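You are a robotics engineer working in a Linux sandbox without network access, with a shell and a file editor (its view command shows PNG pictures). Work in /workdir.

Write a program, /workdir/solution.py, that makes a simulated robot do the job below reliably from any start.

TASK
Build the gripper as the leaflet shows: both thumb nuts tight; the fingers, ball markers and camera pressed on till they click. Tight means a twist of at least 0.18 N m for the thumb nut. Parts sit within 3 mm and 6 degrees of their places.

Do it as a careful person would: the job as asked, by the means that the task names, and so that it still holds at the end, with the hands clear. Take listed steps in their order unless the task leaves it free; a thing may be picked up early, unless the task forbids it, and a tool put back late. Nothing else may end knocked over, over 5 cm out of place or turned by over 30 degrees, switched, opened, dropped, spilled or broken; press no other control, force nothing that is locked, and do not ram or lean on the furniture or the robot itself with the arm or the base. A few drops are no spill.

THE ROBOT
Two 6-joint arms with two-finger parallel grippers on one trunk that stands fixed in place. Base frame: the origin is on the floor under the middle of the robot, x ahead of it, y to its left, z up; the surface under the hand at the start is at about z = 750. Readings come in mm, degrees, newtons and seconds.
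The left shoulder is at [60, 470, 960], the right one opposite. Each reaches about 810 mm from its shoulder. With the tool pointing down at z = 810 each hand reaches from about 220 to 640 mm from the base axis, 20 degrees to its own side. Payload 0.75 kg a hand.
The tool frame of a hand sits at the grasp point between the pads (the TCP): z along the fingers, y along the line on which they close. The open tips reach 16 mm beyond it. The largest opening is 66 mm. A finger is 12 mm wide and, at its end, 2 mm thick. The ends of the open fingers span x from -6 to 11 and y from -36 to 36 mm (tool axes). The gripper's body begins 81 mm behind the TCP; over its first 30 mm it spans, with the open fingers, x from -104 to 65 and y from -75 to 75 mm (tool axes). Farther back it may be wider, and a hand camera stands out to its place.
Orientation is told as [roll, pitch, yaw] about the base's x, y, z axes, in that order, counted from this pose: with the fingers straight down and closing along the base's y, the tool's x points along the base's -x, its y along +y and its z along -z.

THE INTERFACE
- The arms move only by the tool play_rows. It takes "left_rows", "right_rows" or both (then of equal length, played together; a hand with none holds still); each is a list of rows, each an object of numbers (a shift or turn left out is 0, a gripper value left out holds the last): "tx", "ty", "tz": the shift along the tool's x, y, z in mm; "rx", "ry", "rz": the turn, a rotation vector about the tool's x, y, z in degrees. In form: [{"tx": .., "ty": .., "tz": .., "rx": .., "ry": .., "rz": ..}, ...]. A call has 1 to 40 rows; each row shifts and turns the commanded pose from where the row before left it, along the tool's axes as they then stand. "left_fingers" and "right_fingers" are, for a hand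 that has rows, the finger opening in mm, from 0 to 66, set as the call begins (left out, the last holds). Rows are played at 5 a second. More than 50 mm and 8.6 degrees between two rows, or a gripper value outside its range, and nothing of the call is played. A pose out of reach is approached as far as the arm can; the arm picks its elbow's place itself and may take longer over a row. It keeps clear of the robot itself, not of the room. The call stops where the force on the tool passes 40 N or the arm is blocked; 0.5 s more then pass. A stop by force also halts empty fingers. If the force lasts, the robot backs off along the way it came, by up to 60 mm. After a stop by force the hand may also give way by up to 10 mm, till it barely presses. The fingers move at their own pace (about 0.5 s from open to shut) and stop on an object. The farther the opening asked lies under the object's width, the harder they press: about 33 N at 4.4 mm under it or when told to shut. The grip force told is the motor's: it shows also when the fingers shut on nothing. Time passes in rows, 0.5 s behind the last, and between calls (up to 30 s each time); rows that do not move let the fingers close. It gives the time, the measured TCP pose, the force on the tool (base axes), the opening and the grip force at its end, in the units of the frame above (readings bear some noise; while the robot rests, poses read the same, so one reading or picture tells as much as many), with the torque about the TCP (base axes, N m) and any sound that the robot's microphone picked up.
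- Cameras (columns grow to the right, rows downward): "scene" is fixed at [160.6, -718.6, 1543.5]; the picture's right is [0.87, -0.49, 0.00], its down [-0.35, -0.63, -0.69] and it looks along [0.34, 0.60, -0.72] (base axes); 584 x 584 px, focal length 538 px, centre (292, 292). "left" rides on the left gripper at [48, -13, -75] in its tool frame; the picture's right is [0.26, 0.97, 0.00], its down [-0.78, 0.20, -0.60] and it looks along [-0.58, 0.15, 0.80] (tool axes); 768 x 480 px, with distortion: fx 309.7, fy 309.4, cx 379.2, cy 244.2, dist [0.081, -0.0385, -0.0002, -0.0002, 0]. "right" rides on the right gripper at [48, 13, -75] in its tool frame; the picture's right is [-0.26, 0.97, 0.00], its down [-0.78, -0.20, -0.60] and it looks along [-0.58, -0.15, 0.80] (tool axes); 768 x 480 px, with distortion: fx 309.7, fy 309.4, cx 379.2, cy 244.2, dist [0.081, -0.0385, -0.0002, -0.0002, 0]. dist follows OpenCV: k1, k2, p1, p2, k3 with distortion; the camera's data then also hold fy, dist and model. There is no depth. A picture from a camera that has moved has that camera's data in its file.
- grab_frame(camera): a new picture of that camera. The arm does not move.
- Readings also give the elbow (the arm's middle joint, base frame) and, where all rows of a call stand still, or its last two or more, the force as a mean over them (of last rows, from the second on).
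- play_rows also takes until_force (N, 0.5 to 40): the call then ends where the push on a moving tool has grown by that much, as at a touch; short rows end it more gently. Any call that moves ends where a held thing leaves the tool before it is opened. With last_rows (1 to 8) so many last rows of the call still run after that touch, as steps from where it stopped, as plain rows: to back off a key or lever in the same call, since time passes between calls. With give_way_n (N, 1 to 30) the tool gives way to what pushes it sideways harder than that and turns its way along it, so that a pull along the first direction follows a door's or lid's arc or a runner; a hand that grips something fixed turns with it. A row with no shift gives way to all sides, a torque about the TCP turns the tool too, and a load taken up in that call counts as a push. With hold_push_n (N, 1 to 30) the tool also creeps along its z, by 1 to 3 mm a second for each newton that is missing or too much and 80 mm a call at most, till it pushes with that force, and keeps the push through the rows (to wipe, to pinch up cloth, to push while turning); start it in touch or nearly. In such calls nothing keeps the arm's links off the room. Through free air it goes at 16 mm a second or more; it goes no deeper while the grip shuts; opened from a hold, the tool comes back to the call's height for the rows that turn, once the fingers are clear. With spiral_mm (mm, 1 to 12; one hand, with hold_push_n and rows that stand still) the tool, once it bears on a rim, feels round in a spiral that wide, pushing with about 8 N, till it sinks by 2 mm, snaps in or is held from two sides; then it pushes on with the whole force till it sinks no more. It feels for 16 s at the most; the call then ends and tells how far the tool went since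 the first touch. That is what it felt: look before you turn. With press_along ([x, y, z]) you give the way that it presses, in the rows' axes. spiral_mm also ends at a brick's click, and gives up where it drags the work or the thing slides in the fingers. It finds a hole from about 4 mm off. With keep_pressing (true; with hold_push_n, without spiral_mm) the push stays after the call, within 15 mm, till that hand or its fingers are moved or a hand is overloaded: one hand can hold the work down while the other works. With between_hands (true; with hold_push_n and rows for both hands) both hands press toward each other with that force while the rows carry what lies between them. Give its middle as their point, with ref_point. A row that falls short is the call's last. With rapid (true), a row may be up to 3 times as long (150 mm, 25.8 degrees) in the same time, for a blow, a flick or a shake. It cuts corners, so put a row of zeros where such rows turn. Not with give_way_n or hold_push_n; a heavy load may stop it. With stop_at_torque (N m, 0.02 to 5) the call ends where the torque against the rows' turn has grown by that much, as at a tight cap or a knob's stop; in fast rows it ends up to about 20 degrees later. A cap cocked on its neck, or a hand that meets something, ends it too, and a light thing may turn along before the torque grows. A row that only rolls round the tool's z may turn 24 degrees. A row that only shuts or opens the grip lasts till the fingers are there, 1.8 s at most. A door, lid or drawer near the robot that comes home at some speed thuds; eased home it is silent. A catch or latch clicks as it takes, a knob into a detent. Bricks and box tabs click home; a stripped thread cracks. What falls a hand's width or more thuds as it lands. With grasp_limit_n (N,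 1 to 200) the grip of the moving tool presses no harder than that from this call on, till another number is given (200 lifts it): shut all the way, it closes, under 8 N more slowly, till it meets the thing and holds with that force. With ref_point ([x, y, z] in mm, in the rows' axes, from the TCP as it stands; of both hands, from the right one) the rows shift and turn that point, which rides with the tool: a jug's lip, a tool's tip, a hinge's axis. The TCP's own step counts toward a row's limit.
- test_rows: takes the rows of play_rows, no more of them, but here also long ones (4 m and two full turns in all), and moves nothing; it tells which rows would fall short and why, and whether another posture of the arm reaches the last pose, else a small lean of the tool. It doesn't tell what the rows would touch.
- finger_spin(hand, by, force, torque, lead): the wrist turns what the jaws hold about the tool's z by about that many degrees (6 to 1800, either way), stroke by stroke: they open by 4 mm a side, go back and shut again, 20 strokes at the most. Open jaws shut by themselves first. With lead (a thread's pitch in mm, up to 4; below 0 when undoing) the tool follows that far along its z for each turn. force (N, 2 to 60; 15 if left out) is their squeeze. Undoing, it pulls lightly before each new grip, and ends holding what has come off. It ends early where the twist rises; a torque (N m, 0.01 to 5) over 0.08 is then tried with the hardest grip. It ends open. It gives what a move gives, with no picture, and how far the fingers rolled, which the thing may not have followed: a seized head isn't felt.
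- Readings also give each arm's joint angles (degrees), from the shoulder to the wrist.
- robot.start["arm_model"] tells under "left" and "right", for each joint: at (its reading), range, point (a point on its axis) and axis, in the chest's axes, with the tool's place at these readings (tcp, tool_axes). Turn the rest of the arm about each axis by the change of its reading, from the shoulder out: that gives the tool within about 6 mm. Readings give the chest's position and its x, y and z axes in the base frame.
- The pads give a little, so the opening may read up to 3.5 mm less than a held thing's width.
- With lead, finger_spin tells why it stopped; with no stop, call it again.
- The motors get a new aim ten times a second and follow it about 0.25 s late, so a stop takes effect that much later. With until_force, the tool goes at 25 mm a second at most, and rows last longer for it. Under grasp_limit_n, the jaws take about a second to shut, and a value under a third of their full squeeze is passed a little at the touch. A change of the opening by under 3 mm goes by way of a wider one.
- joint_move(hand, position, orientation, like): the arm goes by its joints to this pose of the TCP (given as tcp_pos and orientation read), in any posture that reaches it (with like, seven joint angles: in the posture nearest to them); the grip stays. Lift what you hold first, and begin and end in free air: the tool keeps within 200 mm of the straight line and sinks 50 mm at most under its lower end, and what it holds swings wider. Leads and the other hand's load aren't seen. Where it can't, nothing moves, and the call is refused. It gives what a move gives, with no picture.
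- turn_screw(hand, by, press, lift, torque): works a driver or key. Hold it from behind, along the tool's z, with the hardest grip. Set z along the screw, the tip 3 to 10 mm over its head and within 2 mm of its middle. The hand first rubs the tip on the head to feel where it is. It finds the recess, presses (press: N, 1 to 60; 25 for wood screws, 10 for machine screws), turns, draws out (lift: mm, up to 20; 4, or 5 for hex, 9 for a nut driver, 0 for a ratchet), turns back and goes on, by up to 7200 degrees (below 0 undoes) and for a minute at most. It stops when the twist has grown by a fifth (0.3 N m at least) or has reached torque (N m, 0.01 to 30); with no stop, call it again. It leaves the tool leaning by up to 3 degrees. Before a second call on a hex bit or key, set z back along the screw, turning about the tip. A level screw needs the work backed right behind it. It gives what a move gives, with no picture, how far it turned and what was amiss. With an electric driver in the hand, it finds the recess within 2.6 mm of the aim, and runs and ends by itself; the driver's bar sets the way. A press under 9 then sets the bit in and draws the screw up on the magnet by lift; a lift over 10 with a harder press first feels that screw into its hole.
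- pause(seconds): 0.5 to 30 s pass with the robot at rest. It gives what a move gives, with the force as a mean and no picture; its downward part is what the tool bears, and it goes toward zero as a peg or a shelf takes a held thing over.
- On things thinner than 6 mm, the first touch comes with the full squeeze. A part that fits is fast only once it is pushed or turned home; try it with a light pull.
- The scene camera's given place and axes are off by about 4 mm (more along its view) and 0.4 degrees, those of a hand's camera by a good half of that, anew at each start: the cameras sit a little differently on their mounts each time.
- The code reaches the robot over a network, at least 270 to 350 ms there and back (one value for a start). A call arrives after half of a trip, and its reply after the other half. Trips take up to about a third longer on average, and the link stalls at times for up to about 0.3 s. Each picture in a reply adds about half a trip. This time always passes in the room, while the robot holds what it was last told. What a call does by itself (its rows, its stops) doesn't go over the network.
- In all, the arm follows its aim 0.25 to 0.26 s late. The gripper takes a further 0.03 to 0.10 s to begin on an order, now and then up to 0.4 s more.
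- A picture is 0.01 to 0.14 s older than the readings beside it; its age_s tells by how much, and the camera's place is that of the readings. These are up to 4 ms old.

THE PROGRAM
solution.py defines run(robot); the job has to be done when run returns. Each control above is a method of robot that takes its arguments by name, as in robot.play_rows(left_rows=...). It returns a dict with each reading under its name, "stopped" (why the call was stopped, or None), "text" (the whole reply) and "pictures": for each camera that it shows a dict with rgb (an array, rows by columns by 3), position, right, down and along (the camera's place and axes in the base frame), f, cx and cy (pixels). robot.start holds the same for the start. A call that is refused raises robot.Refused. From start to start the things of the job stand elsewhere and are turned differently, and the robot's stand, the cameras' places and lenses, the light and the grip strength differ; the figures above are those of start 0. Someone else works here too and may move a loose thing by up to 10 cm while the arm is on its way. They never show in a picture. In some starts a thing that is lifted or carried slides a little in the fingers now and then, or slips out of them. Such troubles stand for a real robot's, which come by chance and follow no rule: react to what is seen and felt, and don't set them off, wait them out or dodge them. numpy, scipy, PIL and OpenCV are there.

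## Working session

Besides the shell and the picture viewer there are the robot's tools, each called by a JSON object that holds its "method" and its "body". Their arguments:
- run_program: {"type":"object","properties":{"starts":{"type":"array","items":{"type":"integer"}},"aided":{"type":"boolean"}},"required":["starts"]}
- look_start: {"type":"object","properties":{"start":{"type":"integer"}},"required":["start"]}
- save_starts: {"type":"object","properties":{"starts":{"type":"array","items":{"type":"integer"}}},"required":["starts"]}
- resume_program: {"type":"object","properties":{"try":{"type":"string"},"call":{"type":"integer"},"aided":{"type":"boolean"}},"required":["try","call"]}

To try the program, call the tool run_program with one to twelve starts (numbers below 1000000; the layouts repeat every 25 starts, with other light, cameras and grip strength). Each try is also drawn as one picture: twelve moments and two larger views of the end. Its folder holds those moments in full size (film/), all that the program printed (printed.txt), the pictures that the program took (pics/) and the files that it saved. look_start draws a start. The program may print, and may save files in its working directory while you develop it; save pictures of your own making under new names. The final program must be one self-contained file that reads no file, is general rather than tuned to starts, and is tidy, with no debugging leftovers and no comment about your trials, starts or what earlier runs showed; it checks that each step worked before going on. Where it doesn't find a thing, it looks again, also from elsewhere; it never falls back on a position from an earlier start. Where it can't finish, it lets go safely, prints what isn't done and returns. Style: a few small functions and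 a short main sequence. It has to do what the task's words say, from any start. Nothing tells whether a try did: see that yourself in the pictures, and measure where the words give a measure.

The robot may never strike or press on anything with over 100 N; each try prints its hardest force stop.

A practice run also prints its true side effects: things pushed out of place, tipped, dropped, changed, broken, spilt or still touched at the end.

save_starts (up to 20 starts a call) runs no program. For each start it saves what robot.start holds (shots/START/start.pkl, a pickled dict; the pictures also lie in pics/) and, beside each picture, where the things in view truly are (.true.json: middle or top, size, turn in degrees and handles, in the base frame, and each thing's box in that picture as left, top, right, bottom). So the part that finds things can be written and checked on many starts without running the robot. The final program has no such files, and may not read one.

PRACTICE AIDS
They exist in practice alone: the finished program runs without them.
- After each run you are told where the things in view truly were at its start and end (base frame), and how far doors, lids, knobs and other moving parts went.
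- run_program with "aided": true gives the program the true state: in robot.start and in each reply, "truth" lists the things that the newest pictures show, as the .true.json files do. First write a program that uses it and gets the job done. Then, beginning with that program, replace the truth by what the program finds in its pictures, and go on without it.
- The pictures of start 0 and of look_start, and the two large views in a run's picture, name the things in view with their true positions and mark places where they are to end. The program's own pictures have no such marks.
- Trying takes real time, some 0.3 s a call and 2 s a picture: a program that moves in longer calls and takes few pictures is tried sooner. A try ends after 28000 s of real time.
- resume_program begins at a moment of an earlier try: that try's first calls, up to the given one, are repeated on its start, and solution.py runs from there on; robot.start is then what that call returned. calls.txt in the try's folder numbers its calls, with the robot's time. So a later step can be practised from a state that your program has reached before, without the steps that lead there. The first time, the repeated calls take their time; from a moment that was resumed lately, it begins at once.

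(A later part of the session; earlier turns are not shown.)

```bash
cd /workdir; cat src/j_moves.py
```

```text
# ---------------------------------------------------------------- fine moves


def miss(arm, goal, points):
    """How far these points (tool axes) lie beside where the goal would have them, at the most."""
    return np.linalg.norm((apply(arm.pose, points) - apply(goal, points))[:, :2], axis=1).max()


def creep(arm, goal, way, points, tolerance, tries=3):
    """Stop exactly at a pose, with every joint ready to go on in the direction `way`.

    Joints with friction can't make small corrections, so each try backs off and comes again with a better command.
    """
    q = joints_for(arm.side, goal)
    ahead = joints_for(arm.side, shift(*6 * np.array(way)) @ goal) - q
    sense = np.where(ahead < 0, -1, 1)
    back = sense * np.maximum(np.abs(ahead), 0.55)
    for k in range(tries):
        end = q - arm.errors[:6] + arm.sag + FRICTION * sense
        if not arm.play([end - back - 2 * FRICTION * sense] * 2 + [end - back * part for part in np.linspace(0.8, 0, 6)]):
            return
        off = gap_between(arm.pose, goal)[0]
        arm.sag = np.clip(arm.sag + (q - arm.q) * (0.85 if off > 2.2 else 0.5), SAG - 2, SAG + 2)
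        log("   creep", round(miss(arm, goal, points), 2), twist(inv(goal) @ arm.pose))  #LOG
        if miss(arm, goal, points) < tolerance * (1 + 0.25 * k) and off < 2.5:
            return


def retreat(arm, opening):
    """Open the jaws and draw the hand back along its fingers."""
    arm.let_go(opening)
    arm.slide(arm.pose @ shift(z=-APPROACH), 9)


# ---------------------------------------------------------------- searching


def refit(bench, shot, thing):
    """Mend a thing's pose from a close shot. False if it is not there any more."""
    kind, others = thing.kind, hiding(bench.things(thing)[1:], [thing.middle])
    fits = [fit_thing(shot, kind, thing.pose, others)]
    if fits[0].score < 0.7:
        level = max(TABLE, lowest(balls_of(thing)) - kind.wobble[0] - 4)
        fits += detect(shot, kind, spots_near(thing.middle, 25, 25, level), True, 2, others)[:1]
    best = max(fits, key=lambda fit: fit.score + 0.04 * (fit is fits[0]) + 0.04 * fit.upright)
    agreed = max(np.divide(best.off(thing.pose), (9, 15))) < 1
    log("  refit", kind.name, [round(fit.score, 2) for fit in fits], twist(inv(thing.pose) @ best.pose), best.upright, error_of(best))  #LOG
    keep(shot, "refit", [(best.shape, best.pose)])  #LOG
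    if best.score < (0.45 if thing.sure and agreed else 0.54):
        bench.loose.remove(thing)
        return False
    thing.looks = (thing.looks + 1) * agreed
    thing.sure = best.sure or agreed and (thing.sure or best.upright or thing.looks > 1)
    thing.pose, thing.score = best.pose, max(best.score, 0.56)
    return True


def inspect(bench, kind, least):
    """Take closer looks at doubtful parts of this kind, likeliest first. Pauses after each part."""
    for thing in sorted(bench.loose, key=lambda thing: -thing.score):
        if thing.kind is kind and not thing.sure and thing.score > least:
            arm = nearer_arm(bench, thing.middle)
            for swing in (0, 70, -70):
                shot = look(bench, arm, thing.middle, 160 + kind.shape.size / 3, 0.6, swing) or look(bench, arm, thing.middle, 240, 0.6, swing)
                if shot and (not refit(bench, shot, thing) or thing.sure):
                    break
            else:
                bench.loose.remove(thing)
            yield


def search_assembly(bench, kind):
    """Look from several sides for a part that has dropped onto the assembly or into its place. Pauses after each look."""
    levels = (10, 63 if not bench.open_steps(DECK) else 21)
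    for swing, arm in itertools.product((-50, 50), bench.arms.values()):
        shot = look(bench, arm, apply(bench.gauge.base, (0, 0, 40)), 220, 0.5, swing)
        base = shot and measure_base(bench, arm, shot)
        if base is not None:
            others = hiding(bench.assembly(), [base[:3, 3]])
            fits = [fit_thing(shot, kind, base @ bench.place_of(step) @ shift(z=share * step.depth), others)
                    for step in bench.open_steps(kind) for share in (0, 0.5, 1)]
            bench.loose += [fit for fit in fits if fit.score > 0.5]
            notice(bench, shot, [kind], apply(base, list(itertools.product(range(-80, 81, 40), (-40, 0, 40), levels))), True)
            keep(shot, "assembly", [(t.shape, t.pose) for t in bench.loose if t.kind is kind])  #LOG
        yield


def search(bench, kind, lost_at):
    """Look for parts of a kind, first near where one was lost and then all over the table. Pauses after each look."""
    middle = bench.gauge.base[:3, 3] if lost_at is None else lost_at
    cells = sorted(table_cells(bench), key=lambda cell: norm(cell - middle))
    near = [cell for cell in cells if lost_at is not None and norm((cell - middle)[:2]) < 150]
    rounds = [sweep(bench, [kind], area, distance, True, swing)
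              for area, distance, swing in ((near, 240, 0), (near, 220, 80), (cells, 290, 30), (cells, 250, -40))]
    rounds.insert(0 if lost_at is not None and norm((lost_at - bench.gauge.base[:3, 3])[:2]) < 110 else 3, search_assembly(bench, kind))
    for looks in rounds:
        for _ in looks:
            yield
            yield from inspect(bench, kind, 0.52)
        yield from inspect(bench, kind, 0.45)


def locate(bench, kind):
    """The loose parts of this kind, after a search if some are missing."""
    for _ in itertools.chain([None], search(bench, kind, bench.lost_at)):
        found = [thing for thing in bench.likeliest(kind) if thing.sure]
        if len(found) == len(bench.open_steps(kind)):
            break
    bench.lost_at = None
    if not found:
        raise Trouble("it was not found")
    return found


# ---------------------------------------------------------------- taking and putting down


def measure_load(arm, shot, lying=None):
    """Mend the pose of the part in the hand from a shot. False if it is not seen there.

    A part that was just taken is less well known, and may still be turned as it was `lying` (tool axes).
    """
    load, pad, fits = arm.load, arm.pose @ shift(*PAD), []
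    guesses = [(load.pose, (0.7, 0.4, 0.7, 0.6, 1.2, 0.6) if lying is None else (2, 1, 1.5, 1.2, 3, 1.5), 2), (load.pose, (5, 1, 5, 2, 12, 3), 14)]
    if lying is not None and abs(rotvec(lying @ inv(load.pose))[0]) > 6:
        guesses.append((lying, (3, 2, 3, 5, 4, 2), 8))
    for guess, spread, tries in guesses:
        pose, match, _ = best_fit(shot, [(load.shape, shift(*-PAD) @ guess)], belief(pad, *spread), tries=tries, spans=(12, 7, 4, 2))
        fits.append((match, pose @ shift(*-PAD) @ guess))
        if fits[0][0] > 0.62:
            break
    match, pose = max(fits, key=lambda fit: fit[0] + 0.06 * (fit is fits[0]))
    log("  load", load.kind.name, [round(fit[0], 2) for fit in fits], twist(inv(pad) @ pose @ inv(load.pose) @ shift(*PAD)), "gap", arm.gap)  #LOG
    keep(shot, "load", [(load.shape, pose)])  #LOG
    if match > 0.35:
        load.pose = inv(arm.pose) @ pose
    return match > 0.35


def check_load(arm, lying=None):
    """Take a shot that shows the part in the hand, and mend its pose."""
    for _ in range(2):
        shot = take_shot(arm)
        if measure_load(arm, shot, lying):
            return shot
        arm.slide(shift(z=12) @ arm.pose, 4)
    raise Trouble("it does not lie in the jaws as it should")


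def check_place(bench, arm, thing):
    """Look from above a grasp whether the thing is still there, and mend its pose."""
    before, shot = thing.pose, take_shot(arm)
    if thing.kind is BASE:
        thing.pose = base_in(bench, arm, shot)
    elif not refit(bench, shot, thing):
        bench.lost_at = thing.middle
        raise Trouble("it is not where it was")
    if norm(thing.middle - apply(before, thing.shape.middle)) > 10 or gap_between(before, thing.pose)[1] > 12:
        raise Trouble("it lies otherwise than it seemed")


def base_in(bench, arm, shot):
    pose = measure_base(bench, arm, shot)
    if pose is None:
        bench.base_lost = True
        raise Trouble("the base is not where it was")
    return pose


def grip(bench, plan):
    """Close the hand on the plan's thing."""
    arm, thing, grasp = bench.arms[plan.side], plan.thing, plan.grasp
    hold = inv(thing.pose) @ plan.tool
    above = shift(z=-min(APPROACH - 15, 24 - apply(inv(hold), corners_of(thing.shape))[:, 2].min()))
    go(bench, arm, plan.tool @ shift(z=-APPROACH), grasp.opening)
    check_place(bench, arm, thing)
    arm.slide(thing.pose @ hold @ above @ shift(z=-6), 12)
    creep(arm, thing.pose @ hold @ above, plan.tool[:3, 2], [PAD], 1.3)
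    check_place(bench, arm, thing)
    tool = thing.pose @ hold
    if miss(arm, tool @ above, [PAD]) > 2:
        creep(arm, tool @ above, tool[:3, 2], [PAD], 1.3, 2)
    arm.slide(tool, 4)
    if (inv(tool) @ arm.pose)[2, 3] < -3:
        arm.slide(tool @ shift(z=-1), 1)
    slip = twist(inv(tool) @ arm.pose)
    arm.set_fingers(0)
    log("  at grasp", slip, "gap", arm.gap, grasp.width)  #LOG
    if not -5 < arm.gap - grasp.width < 2.5:
        thing.missed.append(plan.tool)
        retreat(arm, grasp.opening)
        raise Trouble("the grasp missed")
    arm.load, arm.origin = Thing(thing.kind, shift(-slip[0], 0, -slip[2]) @ inv(grasp.tool)), thing.pose
    bench.loose = [other for other in bench.loose if other is not thing]


def pick(bench, plan):
    """Take the plan's thing and lift it."""
    arm = bench.arms[plan.side]
    grip(bench, plan)
    lying = inv(arm.pose) @ arm.origin
    arm.slide(raised(arm.side, arm.pose, 45), 7)
    check_load(arm, lying)


def put_down(bench, arm, goal):
    """Set the held part down at this pose and let go."""
    load, arm.origin = arm.load, None
    go(bench, arm, raised(arm.side, goal @ inv(load.pose), 25))
    measure_load(arm, take_shot(arm))
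    tool = goal @ inv(load.pose)
    creep(arm, shift(z=14) @ tool, (0, 0, -1), [PAD], 3, 2)
    arm.slide(shift(z=-2) @ tool, 2.5)
    log("  put", twist(inv(goal) @ arm.pose @ load.pose))  #LOG
    bench.loose.append(Thing(load.kind, shift(*(arm.pose @ load.pose - goal)[:2, 3]) @ goal, 0.8))
    retreat(arm, min(66, arm.gap + 14))


def free_spots(bench, thing, sides):
    """Poses (cost, pose) for a part on the front strip or the middle of the table, in easy reach of one of these arms."""
    things, carrier, spots, goals = bench.things(thing), nearer_arm(bench, thing.middle).side, [], []
    for x, y in itertools.product(range(270, 490, 25), range(-560, 561, 35)):
        spot = np.array([x, y, TABLE])
        if x < 330 or abs(y) < 150:
            spans = {side: norm((spot - shoulder(side))[:2]) for side in SIDES}
            excess = max(0, min(abs(spans[side] - 400) for side in sides) - 60) / 50, max(0, spans[carrier] - 560) / 70
            gap = clearance(np.array([[*spot, thing.shape.size / 2 + 35]]), things)
            spots.append((crowding(gap + 30, 60) + norm(excess) ** 2 + norm(spot - thing.middle) / 500, spot))
    for cost, spot in sorted(spots, key=lambda item: item[0])[:4]:
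        goals += [(cost, shift(*spot) @ turn(z=yaw)) for yaw in range(0, 360, 30)]
        inward = heading(shoulder(carrier) - spot)
        goals += [(cost + 9, shift(*spot) @ turn(z=inward - heading(rest[:3, 2])) @ rest)
                  for rest in rest_poses(thing.kind, True) if abs(rest[2, 2]) < 0.1 and not thing.upright]
    return goals


def free_hands(bench):
    """After trouble: put a part that is still held back where it was taken, and let go."""
    for arm in bench.arms.values():
        if arm.load is not None and arm.origin is not None:
            arm.slide(raised(arm.side, arm.pose, 35), 6)
            put_down(bench, arm, arm.origin)
        elif arm.load is not None:
            bench.lost_at, bench.base_lost = apply(arm.pose, PAD), bench.base_lost or arm.load.kind is BASE
            retreat(arm, min(66, arm.gap + 14))


def bring_base_near(bench, attempt):
    """Slide the base to where both arms can work on it from above. True once it is there."""
    base = Thing(BASE, bench.gauge.base)
    path = plan_slide(base.pose, bench.things(base), attempt)
    plan = path and plan_carry(base, [(0, path[-1])], bench.things(base), 30, 40, path[::2])
    log("base plan", plan and (plan.side, plan.grasp.pitch, plan.grasp.width, round(plan.cost, 1), twist(plan.goal)))  #LOG
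    if plan:
        arm = bench.arms[plan.side]
        grip(bench, plan)
        arm.origin = None
        try:
            arm.follow([joints_for(arm.side, shift(z=1) @ pose @ inv(arm.load.pose)) for pose in path])
        finally:
            bench.gauge.base = arm.pose @ arm.load.pose
            bench.gauge.base[2, 3] = base.pose[2, 3]
        retreat(arm, plan.grasp.opening)
        bench.base_lost = not confirm_base(bench, arm, bench.gauge.base)
    return not path
```

```bash
cd /workdir; cat src/k_build.py; cat dev/build.py; ls dev tmp | head -150
```

```text
# ---------------------------------------------------------------- building

PITCH, THREAD = 1.0, 6.0  # mm that a nut sinks in one turn, and in all
STROKE = 142.0            # degrees that the wrist rolls either way
TIGHT = 0.25              # N m


def key_points(kind):
    """The points of a part's underside that must come into line."""
    half = 0.9 * kind.shape.high[0] * bool(kind.turns)
    return np.array([(-half, 0, 0), (half, 0, 0)])


def dipped(step, aside, height, share=1.0):
    """A pose of the part in its seat's axes: its first corner this far inside and above its place, with this share of its lean."""
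    if step.lean is None:
        return shift(z=height)
    corner = step.kind.shape.low
    return shift(*corner + (aside, aside, height)) @ turn(*np.multiply(step.lean, share)) @ shift(*-corner)


def line_up(bench, arm, step, place):
    """Bring the held part over its place, just clear of it. Gives the seat's pose."""
    go(bench, arm, bench.gauge.base @ place @ dipped(step, 2, step.rise + 16) @ inv(arm.load.pose))
    for k in range(4):
        seat = base_in(bench, arm, check_load(arm)) @ place
        goal, points = seat @ dipped(step, 2, step.rise + 4) @ inv(arm.load.pose), apply(arm.load.pose, key_points(step.kind))
        log("  line", round(miss(arm, goal, points), 2), twist(inv(goal) @ arm.pose))  #LOG
        if k == 3 or k and miss(arm, goal, points) < 0.6 + 0.4 * k and gap_between(arm.pose, goal)[0] < 3:
            return seat
        creep(arm, goal, (0, 0, -1), points, 0.8, 2)


def sight_seat(bench, arm, place, seat):
    """Measure the held part and the base anew. Gives the seat's pose."""
    shot = take_shot(arm)
    measure_load(arm, shot)
    base = measure_base(bench, arm, shot)
    return seat if base is None else base @ place


def height_over(arm, seat):
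    """How far the higher end of the held part is above its seat."""
    return apply(inv(seat) @ arm.pose @ arm.load.pose, key_points(arm.load.kind))[:, 2].max()


def bear(arm, seat, force, radius=0.0):
    """Press the held part toward its seat with about this force, circling out to this radius, and ease off again."""
    off, long = twist(inv(seat) @ arm.pose @ arm.load.pose), arm.load.kind.long
    level = shift(z=off[2]) @ turn(*off[3:5] * long * bool(radius))
    radii = [radius * min(1, k / 14) for k in range(22 if radius else 5)] + [0]
    circle = [shift(*apply(turn(z=50 * k), (out, 0, 0))) @ turn(z=0.7 * out * long * math.sin(1.4 * k)) for k, out in enumerate(radii)]
    extra = np.outer(np.minimum(1, np.arange(1, len(circle) + 1) / 4), give(arm.side, arm.q, seat[:3, 3], np.array([0, 0, -force])))
    arm.follow([joints_for(arm.side, seat @ pose @ level @ inv(arm.load.pose)) for pose in circle], extra=extra)
    log("  bear", force, radius, twist(inv(seat) @ arm.pose @ arm.load.pose), arm.reply[arm.side + "_force"], arm.clicked)  #LOG
    if force > 5:
        arm.play([arm.command - extra[-1] * share for share in (0.5, 0.9)] if not arm.astray else [arm.command])


def lean_in(arm, step, seat):
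    """Start the held part into its pocket: one corner first, then against the walls, then upright."""
    stops = [(2, step.depth - 5, 1), (-2.5, step.depth - 6, 1), (-2.5, step.depth - 7, 0), (0, 1, 0)]
    poses = [arm.pose] + [seat @ dipped(step, *stop) @ inv(arm.load.pose) for stop in stops]
    arm.follow([q for a, b in zip(poses, poses[1:]) for q in arm.line(b, 1.3, a, 2)])
    log("  entered", twist(inv(seat) @ arm.pose @ arm.load.pose), arm.reply[arm.side + "_force"], arm.clicked)  #LOG


def peck(arm, step, seat):
    """Start the held part onto its pegs with light dips, each aimed against the miss of the one before."""
    aim = seat
    for _ in range(3):
        top, bottom = (aim @ shift(z=step.depth + height) @ inv(arm.load.pose) for height in (4, -6))
        arm.follow(arm.line(top, 2.2) + arm.line(bottom, 1.8, top) + [joints_for(arm.side, bottom)])
        off = twist(inv(seat) @ arm.pose @ arm.load.pose)
        log("  peck", off, arm.reply[arm.side + "_force"], arm.clicked)  #LOG
        if height_over(arm, seat) < step.depth - 3:
            return
        aim = aim @ shift(*-0.5 * off[:2]) @ turn(z=-0.5 * off[5])


def enter(bench, arm, step, place):
    """Start the held part into its place. Gives the seat's pose, and whether the part has begun to go in."""
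    seat = line_up(bench, arm, step, place)
    if step.finish == "screw":
        arm.slide(seat @ shift(z=step.depth - 3) @ inv(arm.load.pose), 1.5)
    else:
        (lean_in if step.lean else peck)(arm, step, seat)
    for radius in (2.5, 4, 0):
        seat = sight_seat(bench, arm, place, seat)
        log("  at", twist(inv(seat) @ arm.pose @ arm.load.pose))  #LOG
        begun = arm.clicked or started(step, seat, arm.pose @ arm.load.pose, 1.4 if step.finish == "screw" else 4)
        if begun or not radius:
            return seat, begun
        bear(arm, seat, 2.5, radius)


def started(step, seat, pose, play=4.0):
    """Whether a part at this pose has begun to go into its place."""
    points = apply(inv(seat) @ pose, key_points(step.kind))
    return (pose[2, 2] > 0.95 and norm(points.mean(0)[:2]) < play
            and points[:, 2].max() < step.depth + (2 if step.finish == "screw" else -3))


def push_home(bench, arm, step, place, seat):
    """Slide the held part on as far as it goes, and press it where it has to click. True once it is home."""
    arm.slide(seat @ shift(z=-1) @ inv(arm.load.pose), 2.5)
    log("  lowered", twist(inv(seat) @ arm.pose @ arm.load.pose), arm.reply[arm.side + "_force"], arm.clicked)  #LOG
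    for force, radius in ((5, 0), (5, 2.5), (9, 0), (14, 0), (0, 0)) if step.finish else ((4, 0), (4, 2.5), (0, 0)):
        if not arm.clicked:
            seat = sight_seat(bench, arm, place, seat)
        log("  height", round(height_over(arm, seat), 1))  #LOG
        if arm.clicked or not step.finish and height_over(arm, seat) < (1.7 if force else 2.3):
            return True
        if force and (force < 6 or height_over(arm, seat) < 7):
            bear(arm, seat, force, radius)
    return False


def wrist_angle(side, q):
    """The wrist's roll, counted the way that tightens a nut."""
    return -SIDES[side] * q[5]


def roll(arm, height, angle, pace, **options):
    """Roll the wrist to this angle, by about `pace` degrees a row, with the tool at this height. False if it was stopped."""
    q = joints_for(arm.side, shift(z=height - arm.pose[2, 3]) @ arm.pose)
    count = int(abs(angle - wrist_angle(arm.side, q)) / pace) + 2
    return arm.follow([np.r_[q[:5], end] for end in np.linspace(q[5], -SIDES[arm.side] * angle, count)], **options)


def tighten(arm, drag):
    """Turn on in small steps, bearing down so that the base stays put. True once the twist, less the wrist's drag, is enough."""
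    press, twists = give(arm.side, arm.q, arm.pose[:3, 3], np.array([0, 0, -5])), [0]
    while len(twists) < 9 and min(twists[-2:]) < TIGHT:
        roll(arm, arm.pose[2, 3], wrist_angle(arm.side, arm.q) + 2.4, 8, extra=press)
        twists.append(arm.reply[arm.side + "_ft_torque"][2] - drag)
    log("  tighten", np.round(twists, 2), round(drag, 2))  #LOG
    return min(twists[-2:]) >= TIGHT


def screw_down(arm, seat):
    """Turn the held nut down its post, stroke by stroke and slowly toward the end. True once it is tight."""
    thread = np.clip(height_over(arm, seat), 0, THREAD)
    top, turned, drag, arm.load = arm.pose[2, 3], 0, 0.15, None
    for _ in range(13):
        start, height = wrist_angle(arm.side, arm.q), top - min(thread, turned / 360 * PITCH)
        quick = min(STROKE, start + (thread - 1.2) * 360 / PITCH - turned)
        free = ((quick < start + 30 or roll(arm, height, quick, 21, stop_at_torque=0.25))
                and (quick == STROKE or roll(arm, height, STROKE, 8, stop_at_torque=0.12)))
        turned += wrist_angle(arm.side, arm.q) - start
        log("  stroke", free, round(turned), (inv(seat) @ arm.pose)[:3, 3], arm.gap, arm.reply[arm.side + "_ft_torque"])  #LOG
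        if free:
            drag = float(np.clip(arm.reply[arm.side + "_ft_torque"][2], 0.05, 0.25))
        elif tighten(arm, drag):
            return True
        arm.let_go(38)
        roll(arm, top - min(thread, turned / 360 * PITCH), -STROKE, 21)
        arm.set_fingers(0)
        if abs(arm.gap - NUT.grips[0][2]) > 4:
            break
    return False


def insert(bench, arm, step, place):
    """Bring the held part home in its place. False if it is on its thread but not tight."""
    for _ in range(3 if step.kind.long else 5):
        seat, arm.clicked = bench.gauge.base @ place, False
        seat, begun = (seat, True) if started(step, seat, arm.pose @ arm.load.pose, 6) else enter(bench, arm, step, place)
        if begun and step.finish == "screw":
            return screw_down(arm, seat)
        if begun and push_home(bench, arm, step, place, seat):
            return True
        arm.slide(shift(z=step.rise + 14 - (arm.pose @ arm.load.pose - seat)[2, 3]) @ arm.pose, 5)
    raise Trouble("it does not go in")


def fit_in_place(bench, arm, shot, step, place):
    """How well a shot shows a step's part at about this place, and its pose in the axes of that place."""
    base = base_in(bench, arm, shot)
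    others = [(shape, base @ other) for shape, other in bench.members() if other is not place]
    pose, match, _ = best_fit(shot, [(step.kind.shape, np.eye(4))], belief(base @ place, 1.5, 1.5, 1.5, 1.5, 1.5, 2), others, 6)
    log("  seat", step.kind.name, round(match, 2), twist(inv(base @ place) @ pose), truth_of(step, place))  #LOG
    keep(shot, "seat", [(step.kind.shape, pose)])  #LOG
    return match * min(1, 0.35 + 0.8 * colour_match(shot, step.kind.shape, pose, others)), inv(base @ place) @ pose


def check_seat(bench, arm, step, place):
    """Look, from several sides if need be, whether a part sits in its place; count it as built only if it does."""
    bench.built[step] = place
    arm.set_fingers(66)
    for swing in (None, 40, -40):
        shot = take_shot(arm) if swing is None else look(bench, arm, apply(bench.gauge.base @ place, step.kind.shape.middle), 190, 0.6, swing)
        with contextlib.suppress(Trouble):
            match, pose = fit_in_place(bench, arm, shot, step, place) if shot else (0, None)
            if match > 0.42 and max(np.divide(Thing(step.kind, pose).off(np.eye(4)), (2.8, 5))) < 1:
                bench.base_lost, bench.moves = False, 0
                return True
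    del bench.built[step]
    bench.lost_at = apply(bench.gauge.base, place[:3, 3])
    raise Trouble("it does not sit in its place")


def preview(bench, plan, step):
    """With the hand still empty, measure what the part will hide: the base, and the sliding part that is to carry it."""
    arm = bench.arms[plan.side]
    go(bench, arm, shift(z=step.rise + 16) @ plan.goal @ plan.grasp.tool, plan.grasp.opening)
    if step.host is None:
        base_in(bench, arm, take_shot(arm))
        return
    match, pose = fit_in_place(bench, arm, take_shot(arm), step.host, bench.built[step.host])
    if match > 0.42:
        bench.built[step.host] = bench.built[step.host] @ shift(*apply(pose, step.place[:3, 3])[:2] - step.place[:2, 3])


def choose(bench, kind):
    """The best plan for a part of this kind, and its step; no step if the plan only brings the part nearer."""
    steps, plans = bench.open_steps(kind), []
    most = 0 if steps[0].finish == "screw" else 60
    for thing in locate(bench, kind):
        things = bench.things(thing)
        seats = [(0, bench.gauge.base @ bench.place_of(step) @ same) for step in steps for same in alike(kind)]
        direct = plan_carry(thing, seats, things, 12, most)
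        plans += [(direct.cost, direct, min(steps, key=lambda step: norm((bench.gauge.base @ bench.place_of(step) - direct.goal)[:3, 3])))] if direct else []
        if not direct or direct.cost > 9:
            straight = [grasp for grasp in grasps_of(kind) if grasp.pitch == 0]
            sides = [side for side in SIDES if any(strain(side, seat @ grasp.tool) < 3 for _, seat in seats for grasp in straight)]
            aside = plan_carry(thing, free_spots(bench, thing, sides or SIDES), things, 60, 150, rough=True)
            plans += [(aside.cost + 7 + 4 * bench.moves, aside, None)] if aside else []
        thing.sure = thing.sure and any(plan.thing is thing for _, plan, _ in plans)
    log("plans", [(round(c, 1), d and STEPS.index(d), p.side, p.grasp.pitch, p.grasp.width, p.grasp.opening, p.thing.middle.round().tolist(), p.thing.upright) for c, p, d in plans])  #LOG
    if not plans:
        raise Trouble("there is no way to take it")
    return min(plans, key=lambda item: item[0])[1:]


def take(bench, plan, step):
    """Take the part for a step, and leave it where it is if it has begun to go in. Gives its place on the base."""
    arm, seat = bench.arms[plan.side], bench.gauge.base @ bench.place_of(step)
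    way_round = inv(seat) @ plan.goal
    if started(step, seat, plan.thing.pose):
        grip(bench, plan)
        way_round = min(alike(step.kind), key=lambda same: gap_between(seat @ same, arm.pose @ arm.load.pose)[1])
        return bench.place_of(step) @ way_round
    if step.kind.long or step.host:
        preview(bench, plan, step)
    pick(bench, plan)
    if step.finish == "screw":  # begin with the wrist wound back
        way_round = min(alike(NUT), key=lambda same: abs(wrist_angle(arm.side, joints_for(arm.side, seat @ same @ inv(arm.load.pose))) + 90))
    return bench.place_of(step) @ way_round


def build(bench, kind):
    """Bring a part of this kind to its place, or nearer to it. True once it sits there."""
    plan, step = choose(bench, kind)
    arm = bench.arms[plan.side]
    if step is None:
        pick(bench, plan)
        put_down(bench, arm, plan.goal)
        bench.moves += 1
        return False
    place = take(bench, plan, step)
    home = insert(bench, arm, step, place)
    retreat(arm, plan.grasp.release)
    if not home:
        bench.lost_at = apply(bench.gauge.base, place[:3, 3])
        raise Trouble("it does not get tight")
    return check_seat(bench, arm, step, place)
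import glob,sys,re
src=''.join(open(f).read() for f in sorted(glob.glob('/workdir/src/*.py')))
if sys.argv[1]=='final':
    src=''.join(l for l in src.splitlines(True) if not l.rstrip().endswith('#LOG'))
else:src+=open('/workdir/dev/harness.py').read()+open(sys.argv[1]).read()
compile(src,'solution.py','exec');open('/workdir/solution.py','w').write(src);print(len(src.splitlines()),'lines')
dev:
base0.py
bt.py
build.py
c1.py
c2.py
cal1.py
cal2.py
crops.py
dry.py
ed.py
env.py
env0.py
f1.py
f2.py
f3.py
f4.py
fd.py
fit1.py
fit2.py
fitdim.py
h1.py
h2.py
harness.py
k.py
k2.py
k3.py
kin.py
kin0.py
kp.py
l2.py
l3.py
lay.py
leaf.py
lg.sh
lint.py
models0.py
nl.sh
ny.py
old_arm.py
p1.py
p2.py
r1.py
t1.py
t2.py
t3.py
tr.py

tmp:
V7.pkl
V8.pkl
a.png
a.txt
b.png
b.txt
body.pkl
c_base.png
c_board.png
c_camera.png
c_cover.png
c_deck.png
c_finger.png
c_hand.png
c_marker.png
c_motor.png
c_nut.png
c_pinion.png
c_rack.png
cal0.pkl
cal19.pkl
d0.txt
e1.py
e2.py
fit_base.pkl
fit_cover.pkl
fit_deck.pkl
fit_finger.pkl
fit_marker.pkl
fit_rack.pkl
full.py
l1.png
l2.png
log.txt
m1.png
m1.py
m2.png
m2.py
m3.png
m3.py
m4.py
main.py
n1.py
o.png
o1.txt
o2.txt
o_base.png
o_board.png
o_camera.png
o_cover.png
o_deck.png
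o_finger.png
o_marker.png
o_motor.png
o_nut.png
o_pinion.png
o_rack.png
q.py
q1.py
scenes0.png
scenes1.png
scenes2.png
src_017
```

```bash
cd /workdir; cat dev/harness.py; cat dev/dry.py; cat dev/env.py; cat dev/lg.sh dev/nl.sh dev/bt.py dev/ny.py dev/k3.py dev/ed.py; cp -r src tmp/src_024
```

```text
import pickle, time, os
LOG=open('log.txt','w');np.set_printoptions(precision=2,suppress=True,linewidth=170)
CALLS=[0];CLOCK=[0];KEPT=[0];LAST={};TRUTH={}
NAMES={'gripper base':BASE,'stepper motor':MOTOR,'driver board':BOARD,'guide deck':DECK,'brass pinion':PINION,'toothed rack':RACK,'slotted cover':COVER,'thumb nut':NUT,'gripper finger':FINGER,'ball marker':MARKER,'wrist camera':CAMERA}
def true_pose(t):
    k=NAMES[t['name']];return shift(*t['centre'])@turn(z=t['yaw']+180*(k in(FINGER,RACK)))@shift(*-k.shape.middle+(0,1.35*(k is RACK),0))
def log(*a):print(f'{CALLS[0]}|{CLOCK[0]:.0f}',*a,file=LOG,flush=True)
def keep(shot,tag,items):
    os.makedirs('k',exist_ok=True);KEPT[0]+=1
    names={id(k.shape):k.name for k in (*PARTS,BASE,LEAFLET)}
    f=f'k/{CALLS[0]:04d}'
    if not os.path.exists(f+'.jpg'):cv2.imwrite(f+'.jpg',LAST['pic']['rgb'][...,::-1],[1,96,cv2.IMWRITE_JPEG_SAMPLING_FACTOR,cv2.IMWRITE_JPEG_SAMPLING_FACTOR_444])
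    pickle.dump(dict(pic={k:v for k,v in LAST['pic'].items() if k!='rgb'},pose=shot.pose,white=shot.white,free=np.packbits(shot.free),truth=LAST.get('truth'),items=[(names[id(s)],p) for s,p in items]),open(f'{f}_{KEPT[0]:04d}_{tag}.pkl','wb'))
class Spy:
    def __init__(s,robot):s.r=robot;s.start=robot.start;s.Refused=robot.Refused
    def __getattr__(s,n):
        f=getattr(s.r,n)
        def g(**k):
            r=f(**k);CALLS[0]+=1;CLOCK[0]=r.get('clock',CLOCK[0])
            if CLOCK[0]>CAP[0]:CAP[0]=1e9;raise TimeoutError('cap')
            if n=='grab_frame' and 'heard' in r['text']:log('   > grab',r['text'][:200])
            if n=='grab_frame':LAST['pic']=r['pictures'][k['camera']];LAST['truth']=r.get('truth')
            for t in r.get('truth') or []:TRUTH.setdefault(t['name'],[]).append(t)
            odd=[l for l in r['text'].splitlines() if 'joints allow' not in l and 'mean force' not in l and not l.split(':')[0].strip().replace('left_','').replace('right_','') in ('clock','tcp_pos','orientation','force','ft_torque','finger_gap','finger_force','joint angles','elbow','chest position','chest axes')]
            if n not in('grab_frame',) and (r.get('stopped') or n not in('play_rows','joint_move') or len(odd)>VERB):log('   >',n,r.get('stopped'),' / '.join(odd)[:500])
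            return r
        return g
VERB=0;CAP=[1900]
KINDS={k.name:k for k in (*PARTS,BASE,LEAFLET)}
def save(bench,tag):
    th=lambda t:t and (t.kind.name,t.pose,max(t.score,.67*t.sure))
    pickle.dump(dict(calls=CALLS[0],gauge=bench.gauge.__dict__,leaflet=th(bench.leaflet),loose=[th(t) for t in bench.loose],built=[(STEPS.index(s),p) for s,p in bench.built.items()],
        arms={s:dict(sag=a.sag,origin=a.origin,mount=a.mount,white=a.white,command=a.command,astray=a.astray,load=th(a.load)) for s,a in bench.arms.items()}),open(f'state_{tag}.pkl','wb'))
    log('SAVED',tag,'cpu',round(time.process_time()))
def restore(robot,path):
    d=pickle.load(open(path,'rb'));b=Bench.__new__(Bench);b.robot=robot;b.gauge=Gauge();b.gauge.__dict__.update(d['gauge']);CALLS[0]=d['calls']
    th=lambda t:t and Thing(KINDS[t[0]],t[1],t[2])
    b.leaflet=th(d['leaflet']);b.loose=[th(t) for t in d['loose']];b.built={STEPS[i]:p for i,p in d['built']};b.lost_at=None;b.moves=0;b.base_lost=False;b.arms={}
    for s,v in d['arms'].items():
        a=Arm.__new__(Arm);a.robot,a.side,a.errors=robot,s,b.gauge.errors[b.gauge.share(s)];a.clicked=False;a.sag=SAG;a.origin=None;a.__dict__.update(v);a.load=th(v['load']);a.note(robot.start);b.arms[s]=a
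    return b
def report(bench):
    for t in sorted(bench.loose,key=lambda t:(t.kind.name,-t.score)):
        tt=[x for n,k in NAMES.items() if k is t.kind for x in TRUTH.get(n,[])]
        d=min([norm(np.array(x['centre'])-t.middle) for x in tt],default=-1)
        log('  loose',t.kind.name,round(t.score,2),t.middle.round(),round(heading(t.pose[:3,0])),'up' if t.upright else 'FALLEN','err',round(d,1))
def mark(bench,tag):save(bench,f'{len(bench.built)}{tag}')
def truth_of(step,place):
    T=LAST.get('truth') or [];B=[t for t in T if t['name']=='gripper base'];P=[t for t in T if NAMES.get(t['name']) is step.kind]
    if not(B and P):return ''
    S=true_pose(B[0])@place;t=min(P,key=lambda t:norm(true_pose(t)[:3,3]-S[:3,3]));d=twist(inv(S)@true_pose(t))
    return f"TRUE {d[:3].round(1)} yaw {wrap(d[5],360/step.kind.turns) if step.kind.turns else 0:.0f} tilt {t.get('tilt')}"
def error_of(thing):
    T=LAST.get('truth') or [];P=[t for t in T if NAMES.get(t['name']) is thing.kind]
    return '' if not P else 'off %.0f'%min(norm(np.array(t['centre'])-thing.middle) for t in P)
def guarded(f,most=7):
    import traceback
    def g(attempt):
        if attempt>=most:raise KeyError('skip')
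        try:return f(attempt)
        except (Trouble,TimeoutError):raise
        except Exception as e:
            if 'Refused' in type(e).__name__:raise
            log(traceback.format_exc());raise Trouble('EXCEPTION')
    return g
def steps(b,order=range(14),base=True):
    import traceback,resource
    k='base'
    try:
        if base:persist(b,'base',guarded(lambda a:bring_base_near(b,a)));save(b,'base')
        for k in order:
            s=STEPS[k];log('=====',k,s.kind.name,'wall',round(time.time()-WALL))
            try:persist(b,s.kind.name,guarded(lambda _:build(b,s.kind)))
            except KeyError:log('SKIPPED',k);print('skipped',k)
            save(b,f'after{k}')
    except Exception:log(traceback.format_exc());print('failed at',k)
    finish(b);log('END rss',resource.getrusage(0).ru_maxrss//1024,'cpu',round(time.process_time()),'wall',round(time.time()-WALL))
WALL=time.time()
def begin(robot):
    robot=Spy(robot);b=Bench(robot);survey(b);report(b);save(b,'survey');return b
START=int(os.getcwd().split('start')[-1]) if 'start' in os.getcwd() else 0
# kinematic dry run: no pictures, ideal world
exec(open('/workdir/dev/env.py').read())
V=int(os.environ.get('V',0));T=[0]
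log=lambda *a:print(f'{T[0]:.0f}',*a) if V or a[0] in('TROUBLE',) else 0
truth_of=error_of=lambda *a:''
class Fake:
    class Refused(Exception):pass
    def __init__(s,d):
        s.cmd={k:np.array(v['command']) for k,v in d['arms'].items()};s.q={k:v-SAG for k,v in s.cmd.items()};s.gap={k:66. for k in SIDES};s.b=None;s.turned=0;s.start=s.reply()
    def reply(s,stopped=None,text=''):
        r=dict(stopped=stopped,text=text)
        for k in SIDES:
            P=tool_at(k,s.q[k]);r[k+'_tcp_pos']=P[:3,3];r[k+'_orientation']=Rotation.from_matrix((P@DOWN)[:3,:3]).as_euler('xyz',degrees=True)
            r[k+'_finger_gap']=s.gap[k];r[k+'_force']=[0,0,0];r[k+'_ft_torque']=[0,0,0.5 if s.turned>2160 else 0.1]
        return r
    def play_rows(s,**o):
        k='left' if 'left_rows' in o else 'right';rows=o[k+'_rows'];assert 0<len(rows)<=40;P=tool_at(k,s.cmd[k]);stop=None;text=''
        if k+'_fingers' in o:s.gap[k]=o[k+'_fingers'] or s.width
        for r in rows:
            t=[r[n] for n in('tx','ty','tz','rx','ry','rz')];assert norm(t[:3])<50 and (norm(t[3:])<8.6 or norm(t[:5])==0 and abs(t[5])<=24),t
            P=P@untwist(t);T[0]+=.2;c=joints_for(k,P)-SAG;s.q[k]=np.clip(s.q[k],c-FRICTION,c+FRICTION)
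            if 'stop_at_torque' in o:
                s.turned+=t[5]
                if s.turned>2160:stop='torque';break
        T[0]+=1;s.cmd[k]=joints_for(k,P);a=s.b.arms[k]
        if a.load is not None and a.load.kind in(FINGER,MARKER,CAMERA) and s.step is not None:
            if norm((inv(s.b.gauge.base@s.b.place_of(s.step))@tool_at(k,s.q[k]+a.errors[:6])@a.load.pose)[:3,3])<2:text='heard: snap'
        return s.reply(stop,text)
    def joint_move(s,hand,position,orientation,like):s.cmd[hand]=np.delete(like,2);s.q[hand]=s.cmd[hand]-SAG;T[0]+=3;return s.reply()
def take_shot(arm):T[0]+=.6;return 1
measure_load=lambda *a,**k:True
measure_base=lambda b,*a,**k:b.gauge.base
settle_base=lambda *a:True
def refit(b,s,t):t.sure=True;return True
fit_in_place=lambda *a:(.9,np.eye(4))
notice=lambda *a:0
in_sight=lambda *a:True
_grip=grip
def grip(b,p):b.robot.width=p.grasp.width;b.robot.turned=0;_grip(b,p)
_choose=choose
def choose(b,k):p,s=_choose(b,k);b.robot.step=s;return p,s
for path in sys.argv[1:]:
    d=pickle.load(open(path,'rb'));R=Fake(d);R.step=None;b=R.b=Bench.__new__(Bench);b.robot=R;b.gauge=Gauge();b.gauge.__dict__.update(d['gauge']);th=lambda t:t and Thing(KINDS[t[0]],t[1],t[2])
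    b.leaflet=th(d['leaflet']);b.loose=[th(t) for t in d['loose']];b.built={};b.lost_at=None;b.moves=0;b.base_lost=False;b.arms={};T[0]=0
    for s,v in d['arms'].items():
        a=Arm.__new__(Arm);a.robot,a.side,a.errors=R,s,b.gauge.errors[b.gauge.share(s)];a.clicked=False;a.origin=None;a.__dict__.update(v);a.sag=SAG;a.note(R.start);b.arms[s]=a
    try:
        persist(b,'base',lambda a:bring_base_near(b,a));print(round(T[0]),end=' ')
        for s in STEPS:persist(b,s.kind.name,lambda _:build(b,s.kind));print(s.kind.name,round(T[0]),end=' | ',flush=True)
    except Trouble as e:print(e)
    finish(b);print('cpu',time.process_time())
import os,sys,pickle,json,glob,time
os.chdir('/workdir')
for f in sorted(glob.glob('src/*.py')):exec(compile(open(f).read(),f,'exec'))
log=lambda *a:None
keep=log
np.set_printoptions(precision=2,suppress=True,linewidth=170)
NAMES={'gripper base':BASE,'stepper motor':MOTOR,'driver board':BOARD,'guide deck':DECK,'brass pinion':PINION,'toothed rack':RACK,'slotted cover':COVER,'thumb nut':NUT,'gripper finger':FINGER,'ball marker':MARKER,'wrist camera':CAMERA}
def true_pose(t):
    k=NAMES[t['name']];return shift(*t['centre'])@turn(z=t['yaw']+180*(k in(FINGER,RACK)))@shift(*-k.shape.middle+(0,1.35*(k is RACK),0))
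class FakeArm(Arm):
    def __init__(s,v,err):
        s.side,s.raw,s.mount,s.gap,s.errors=v['side'],v['raw'],v['mount'],v['gap'],err;s.robot=s;s.v=v;s.white=v.get('white')
    def grab_frame(s,camera):return {'pictures':{camera:s.v['pic']}}
def load(run,tags=('survey',)):
    V,err,base=pickle.load(open(f'runs/{run}/V.pkl','rb'));out=[]
    for v in V:
        if v['tag'] in tags:out.append((take_shot(FakeArm(v,(err[:12] if v['side']=='left' else err[12:])*(v['tag']!='first'))),v))
    return out
def show(shot,gam=.7):return (255*(shot.rgb/255)**gam).astype('uint8')[...,::-1].copy()
def draw(shot,items,n=400,crop=True,focus=None):
    im=show(shot);L=[outline(shot,s,p,[(a,b) for a,b in items if b is not p])[1] for s,p in items];px=np.concatenate(L)
    f=px if focus is None or not len(L[focus]) else L[focus]
    if not len(f):f=np.array([[100,0],[668,480.]])
    lo,hi=f.min(0),f.max(0);c=(lo+hi)/2;h=(hi-lo).max()/2+15;k=n/(2*h)
    M=np.array([[k,0,n/2-k*c[0]],[0,k,n/2-k*c[1]]])
    im=cv2.warpAffine(im,M,(n,n),flags=cv2.INTER_CUBIC)
    for u in px@M[:,:2].T+M[:,2]:cv2.circle(im,tuple(np.round(u*16).astype(int)),14,(0,255,0),-1,cv2.LINE_AA,4)
    return im
def grid(L,cols):
    L=L+[L[0]*0]*(-len(L)%cols)
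    return np.vstack([np.hstack(L[i:i+cols]) for i in range(0,len(L),cols)])
def ortho(shot,P,xs,ys,res):
    X,Y=np.meshgrid(np.arange(*xs,res),np.arange(*ys,res));pts=apply(inv(shot.pose)@P,np.stack([X,Y,0*X],-1));px=shot.pixels(pts)
    return cv2.remap(show(shot),px.astype('f4'),None,cv2.INTER_LINEAR),shot.sees(px)&(pts[...,2]>20),pts[...,2]

KINDS={k.name:k for k in (*PARTS,BASE,LEAFLET)}
def kept(f):
    d=pickle.load(open(f,'rb'));d['pic']['rgb']=cv2.imread(f[:f.rindex('/')+5]+'.jpg')[...,::-1].copy();sh=Shot(d['pic'],d['pose'],d['white'])
    sh.free=np.unpackbits(d['free']).astype(bool).reshape(480,768);d['items']=[(KINDS[n].shape,p) for n,p in d['items']];return sh,d
#!/bin/bash
# lg.sh RUN [from-pattern] [exclude]
f=/workdir/runs/$1/log.txt
sed -n "/${2:-.}/,\$p" $f | grep -v " loose \|sweep \|SAVED\|None stops so far\|${3:-zzzz}" | sed 's/np.float64//g; s/  */ /g; s/\[ /[/g; s/ \]/]/g' | cut -c1-${W:-200}
#!/bin/bash
W=130 /workdir/dev/lg.sh $1 "===== 7" "creep\| base \| load \|line \|refit\|File\|\^\|plans\|at grasp\| put \|^ " | sed '/===== 9/q' | sed 's/> play_rows stopped in row \([0-9]*\) ([a-z]* hand): the \([a-z]* [a-z]*\).*/>\1 \2/; s/^[0-9]*|//; s/stroke //; s/TROUBLE thumb nut/TR/' | awk '{printf "%s; ", $0} /=====|TR |seat/{print ""}'
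# true base pose (and other named things) whenever it changes
import sys,glob,pickle
run=sys.argv[1];lo=int(sys.argv[2]);hi=int(sys.argv[3]) if len(sys.argv)>3 else 9999;name=sys.argv[4] if len(sys.argv)>4 else 'gripper base';last=None
for f in sorted(glob.glob(f'/workdir/runs/{run}/k/*.pkl')):
    c=int(f.split('/')[-1][:4])
    if lo<=c<=hi:
        T=pickle.load(open(f,'rb'))['truth'] or []
        now=[tuple(int(v) for v in (*t['centre'],t['yaw'],t.get('tilt') or 0)) for t in T if t['name']==name]
        if now and now!=last:print(c,*now,end='; ');last=now
print()
import sys,glob,pickle,math
run=sys.argv[1];lo=int(sys.argv[2]);last=None
for f in sorted(glob.glob(f'/workdir/runs/{run}/k/*.pkl')):
    c=int(f.split('/')[-1][:4])
    if lo<=c:
        T=pickle.load(open(f,'rb'))['truth'] or [];B=[t for t in T if t['name']=='gripper base']
        if not B:continue
        B=B[0];now=[('LR'[t['centre'][1]<B['centre'][1]],int(t['centre'][2]),int((t['yaw']-B['yaw'])%360)) for t in T if t['name']=='thumb nut' and 820<t['centre'][2]<836 and math.dist(t['centre'][:2],B['centre'][:2])<80]
        if now and now!=last:print(c,*now,end='; ');last=now
print()
# k3.py RUN:call ... : raw zoom and overlay side by side
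exec(open('/workdir/dev/env.py').read())
L=[];N=int(os.environ.get('N',380))
for a in sys.argv[1:]:
    r,c,*t=a.split(':');fs=sorted(glob.glob(glob.glob(f'runs/{r}*')[0]+f'/k/{int(c):04d}_*{"".join(t)}.pkl'));sh,d=kept(fs[0]);it=d['items']
    px=outline(sh,*it[-1])[1];c=(px.min(0)+px.max(0))/2;h=np.ptp(px,axis=0).max()/2+18;k=N/(2*h);M=np.array([[k,0,N/2-k*c[0]],[0,k,N/2-k*c[1]]])
    im=cv2.warpAffine(show(sh,.7),M,(N,N),flags=cv2.INTER_CUBIC)
    for j,(s,p) in enumerate(it):
        for u in outline(sh,s,p,[(a,b) for a,b in it if b is not p])[1]@M[:,:2].T+M[:,2]:cv2.circle(im,tuple(np.round(u*16).astype(int)),16,(0,255,0) if j<len(it)-1 else (0,0,255),-1,cv2.LINE_AA,4)
    L.append(im)
cv2.imwrite('tmp/a.png',grid(L,min(1520//N,len(L))))
def sub(f,a,b):
    f='/workdir/src/'+f if '/' not in f else f
    s=open(f).read();assert s.count(a)==1,(f,s.count(a),a);open(f,'w').write(s.replace(a,b))
def fn(f,name,new):
    """replace a top-level def/class by new text"""
    import re
    f='/workdir/src/'+f;s=open(f).read();m=re.search(r'^(@[^\n]*\n)?(def|class) '+name+r'\b.*?(?=^\S|\Z)',s,re.S|re.M) if 0 else None
    L=s.splitlines(True);i=[k for k,l in enumerate(L) if re.match(r'(def|class) '+name+r'\b',l)];assert len(i)==1,(name,i);i=i[0];j=i+1
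    while j<len(L) and (not L[j].strip() or L[j][0] in ' )'):j+=1
    if L[i-1].startswith('@'):i-=1
    new=new.strip('\n');open(f,'w').write(''.join(L[:i])+(new+'\n'+('\n\n' if j<len(L) else '') if new else '')+''.join(L[j:]))
```

```bash
cd /workdir; ls runs | tail -40 | tr '\n' ' '; echo; for r in runs/024_*; do echo $r $(grep -c . $r/log.txt) $(grep "=====" $r/log.txt | awk '{printf "%s:%s ", $3, $1}' | sed 's/[0-9]*|//g'); done; grep -h "seat finger\|seat ball\|seat camera" runs/02[0-4]_*/log.txt | sed 's/  */ /g' | cut -c1-150
```

```text
016_start17 016_start2 016_start34 016_start7 017_start0 017_start1 017_start12 017_start15 017_start17 017_start19 017_start2 017_start21 017_start34 017_start38 017_start49 017_start7 018_start0 018_start1 018_start17 018_start2 018_start7 019_start0 019_start1 019_start2 020_start7 021_start7 022_start7 023_start21 024_start10 024_start13 024_start14 024_start16 024_start18 024_start21 024_start3 024_start4 024_start5 024_start6 024_start8 024_start9 
runs/024_start10 1087 0:320 1:379 2:445 3:508 4:562 5:624 6:724 7:790
runs/024_start13 581 0:338 1:436 2:495 3:577 4:629 5:798 6:919 7:1020
runs/024_start14 859 0:341 1:429 2:495 3:750 4:814 5:874 6:939 7:1008 8:1203 9:1463 10:1553 11:1790
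runs/024_start16 993 0:335 1:396 2:467 3:537 4:585 5:828 6:1009 7:1309 8:1568 9:1594 10:1706
runs/024_start18 561 0:345 1:408 2:469 3:533 4:592 5:641 6:731 7:797
runs/024_start21 792 0:323 1:384 2:446 3:612 4:668 5:738 6:784 7:884 8:1152 9:1427 10:1512
runs/024_start3 645 0:286 1:359 2:503 3:613 4:710 5:1319 6:1390 7:1488 8:1794
runs/024_start4 800 0:388 1:436 2:498 3:572 4:681 5:772 6:828 7:886 8:1182 9:1454 10:1521 11:1706 12:1843
runs/024_start5 634 0:296 1:397 2:460 3:521 4:588 5:653 6:1168 7:1280 8:1514
runs/024_start6 972 0:289 1:451 2:514 3:578 4:640 5:728 6:843 7:924 8:1694
runs/024_start8 641 0:399 1:472 2:573 3:643 4:705 5:766 6:987 7:1150
runs/024_start9 639 0:296 1:355 2:442 3:494 4:560 5:615 6:678 7:771 8:982 9:1248 10:1321
627|1541 seat finger 0.48 [ 0.44 -1.31 -0.72 -0.9 -0.34 -0.46] TRUE [ 1. -3.8 0.5] yaw 0 tilt 4
629|1548 seat finger 0.72 [ 0.11 -0.97 0.6 3.53 0.03 0.2 ] TRUE [ 1. -3.8 0.5] yaw 0 tilt 4
631|1553 seat finger 0.77 [ 0.07 -0.72 -0.08 3.59 -0.36 0.34] TRUE [ 1. -3.8 0.5] yaw 0 tilt 4
675|1665 seat finger 0.48 [ 0.33 -1.7 -1.52 -1.87 0.05 -0.34] TRUE [-0.1 -3.1 0.5] yaw 1 tilt 5
677|1669 seat finger 0.55 [-0.33 -1.23 0.86 3.48 -0.11 0.26] TRUE [-0.1 -3.1 0.5] yaw 1 tilt 5
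679|1679 seat finger 0.83 [ 0.41 -1.6 1.53 3.56 -0.36 1.11] TRUE [-0.1 -3.1 0.5] yaw 1 tilt 5
725|1790 seat finger 0.7 [-0.44 -0.39 0.14 0.46 0.37 -0.14] TRUE [-0.1 -3.1 0.5] yaw 1 tilt 5
735|1700 seat finger 0.46 [ 0.04 -2.79 -1.37 -0.25 0.14 0.13] TRUE [-0.7 -5.5 0.5] yaw 0 tilt 5
737|1706 seat finger 0.46 [-0.65 -2.67 0.02 -0.25 0.13 2.34] TRUE [-0.7 -5.5 0.5] yaw 0 tilt 5
620|1512 seat finger 0.56 [ 0.48 -1.63 -1.92 0.12 -0.47 0.59] TRUE [ 1.2 -4. 0.5] yaw 1 tilt 5
662|1613 seat finger 0.85 [-0.21 -1.56 0.67 3.56 0.31 -0.35] TRUE [-0.1 -3.8 0.5] yaw 0 tilt 5
664|1620 seat finger 0.66 [-0.36 -1.18 1.26 4.47 -0.21 -0. ] TRUE [-0.1 -3.8 0.5] yaw 0 tilt 5
666|1625 seat finger 0.81 [ 0.28 -1.01 1.22 3.48 -0.21 0.51] TRUE [-0.1 -3.8 0.5] yaw 0 tilt 5
708|1721 seat finger 0.86 [-0.44 -1.34 0.98 3.67 0.03 0.12] TRUE [ 0.9 -3.8 0.5] yaw 0 tilt 5
710|1728 seat finger 0.66 [-0.02 -1.38 1.19 4.39 -0.26 0.24] TRUE [ 0.9 -3.8 0.5] yaw 0 tilt 5
712|1733 seat finger 0.8 [ 0.5 -1.35 1.3 3.46 -0.25 0.8 ] TRUE [ 0.9 -3.8 0.5] yaw 0 tilt 5
750|1817 seat finger 0.84 [-0.17 -1.19 1.21 3.68 0.22 -0.65] TRUE [-0.1 -3.8 0.5] yaw 0 tilt 5
752|1824 seat finger 0.64 [-0.52 -1.38 1.12 4.29 0.2 -0.74] TRUE [-0.1 -3.8 0.5] yaw 0 tilt 5
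754|1830 seat finger 0.82 [ 0.15 -1.08 1.49 3.53 0.07 -0.28] TRUE [-0.1 -3.8 0.5] yaw 0 tilt 5
600|1521 seat finger 0.51 [-0.39 -1.94 -1.31 -0.15 0.63 0.02] TRUE [-1. -3.8 0.5] yaw 1 tilt 5
630|1590 seat finger 0.57 [-0.16 -2.34 -1.76 -0.14 0.1 0.66] TRUE [-0.8 -4.9 0.5] yaw 0 tilt 5
632|1598 seat finger 0.59 [-1.2 -1.8 0.97 3.3 0.02 0.5 ] TRUE [-0.8 -4.9 0.5] yaw 0 tilt 5
634|1604 seat finger 0.72 [-1.39 -1.86 -0.17 4.34 -0.24 0.66] TRUE [-0.8 -4.9 0.5] yaw 0 tilt 5
676|1706 seat finger 0.48 [-0.01 -2.14 -1.26 -0.83 -0.43 0.46] TRUE [ 0.1 -4.8 0.5] yaw 0 tilt 5
739|1843 seat ball marker 0.6 [ 0.15 -0.11 1.09 0.31 0.47 0.02] TRUE [0. 0.5 3. ] yaw 0 tilt 0
552|1321 seat finger 0.52 [-0.16 -2.33 -1.42 -0.67 -0.33 1.84] TRUE [ 0.4 -4.5 0.5] yaw 2 tilt 5
577|1375 seat finger 0.5 [ 0.29 -1.79 0.2 1.83 -0.04 1.58] TRUE [ 1.9 -3.3 0.5] yaw 0 tilt 5
581|1391 seat finger 0.81 [ 1.4 -1.62 0.79 3.62 -0.77 1.6 ] TRUE [ 1.9 -3.3 0.5] yaw 0 tilt 5
```

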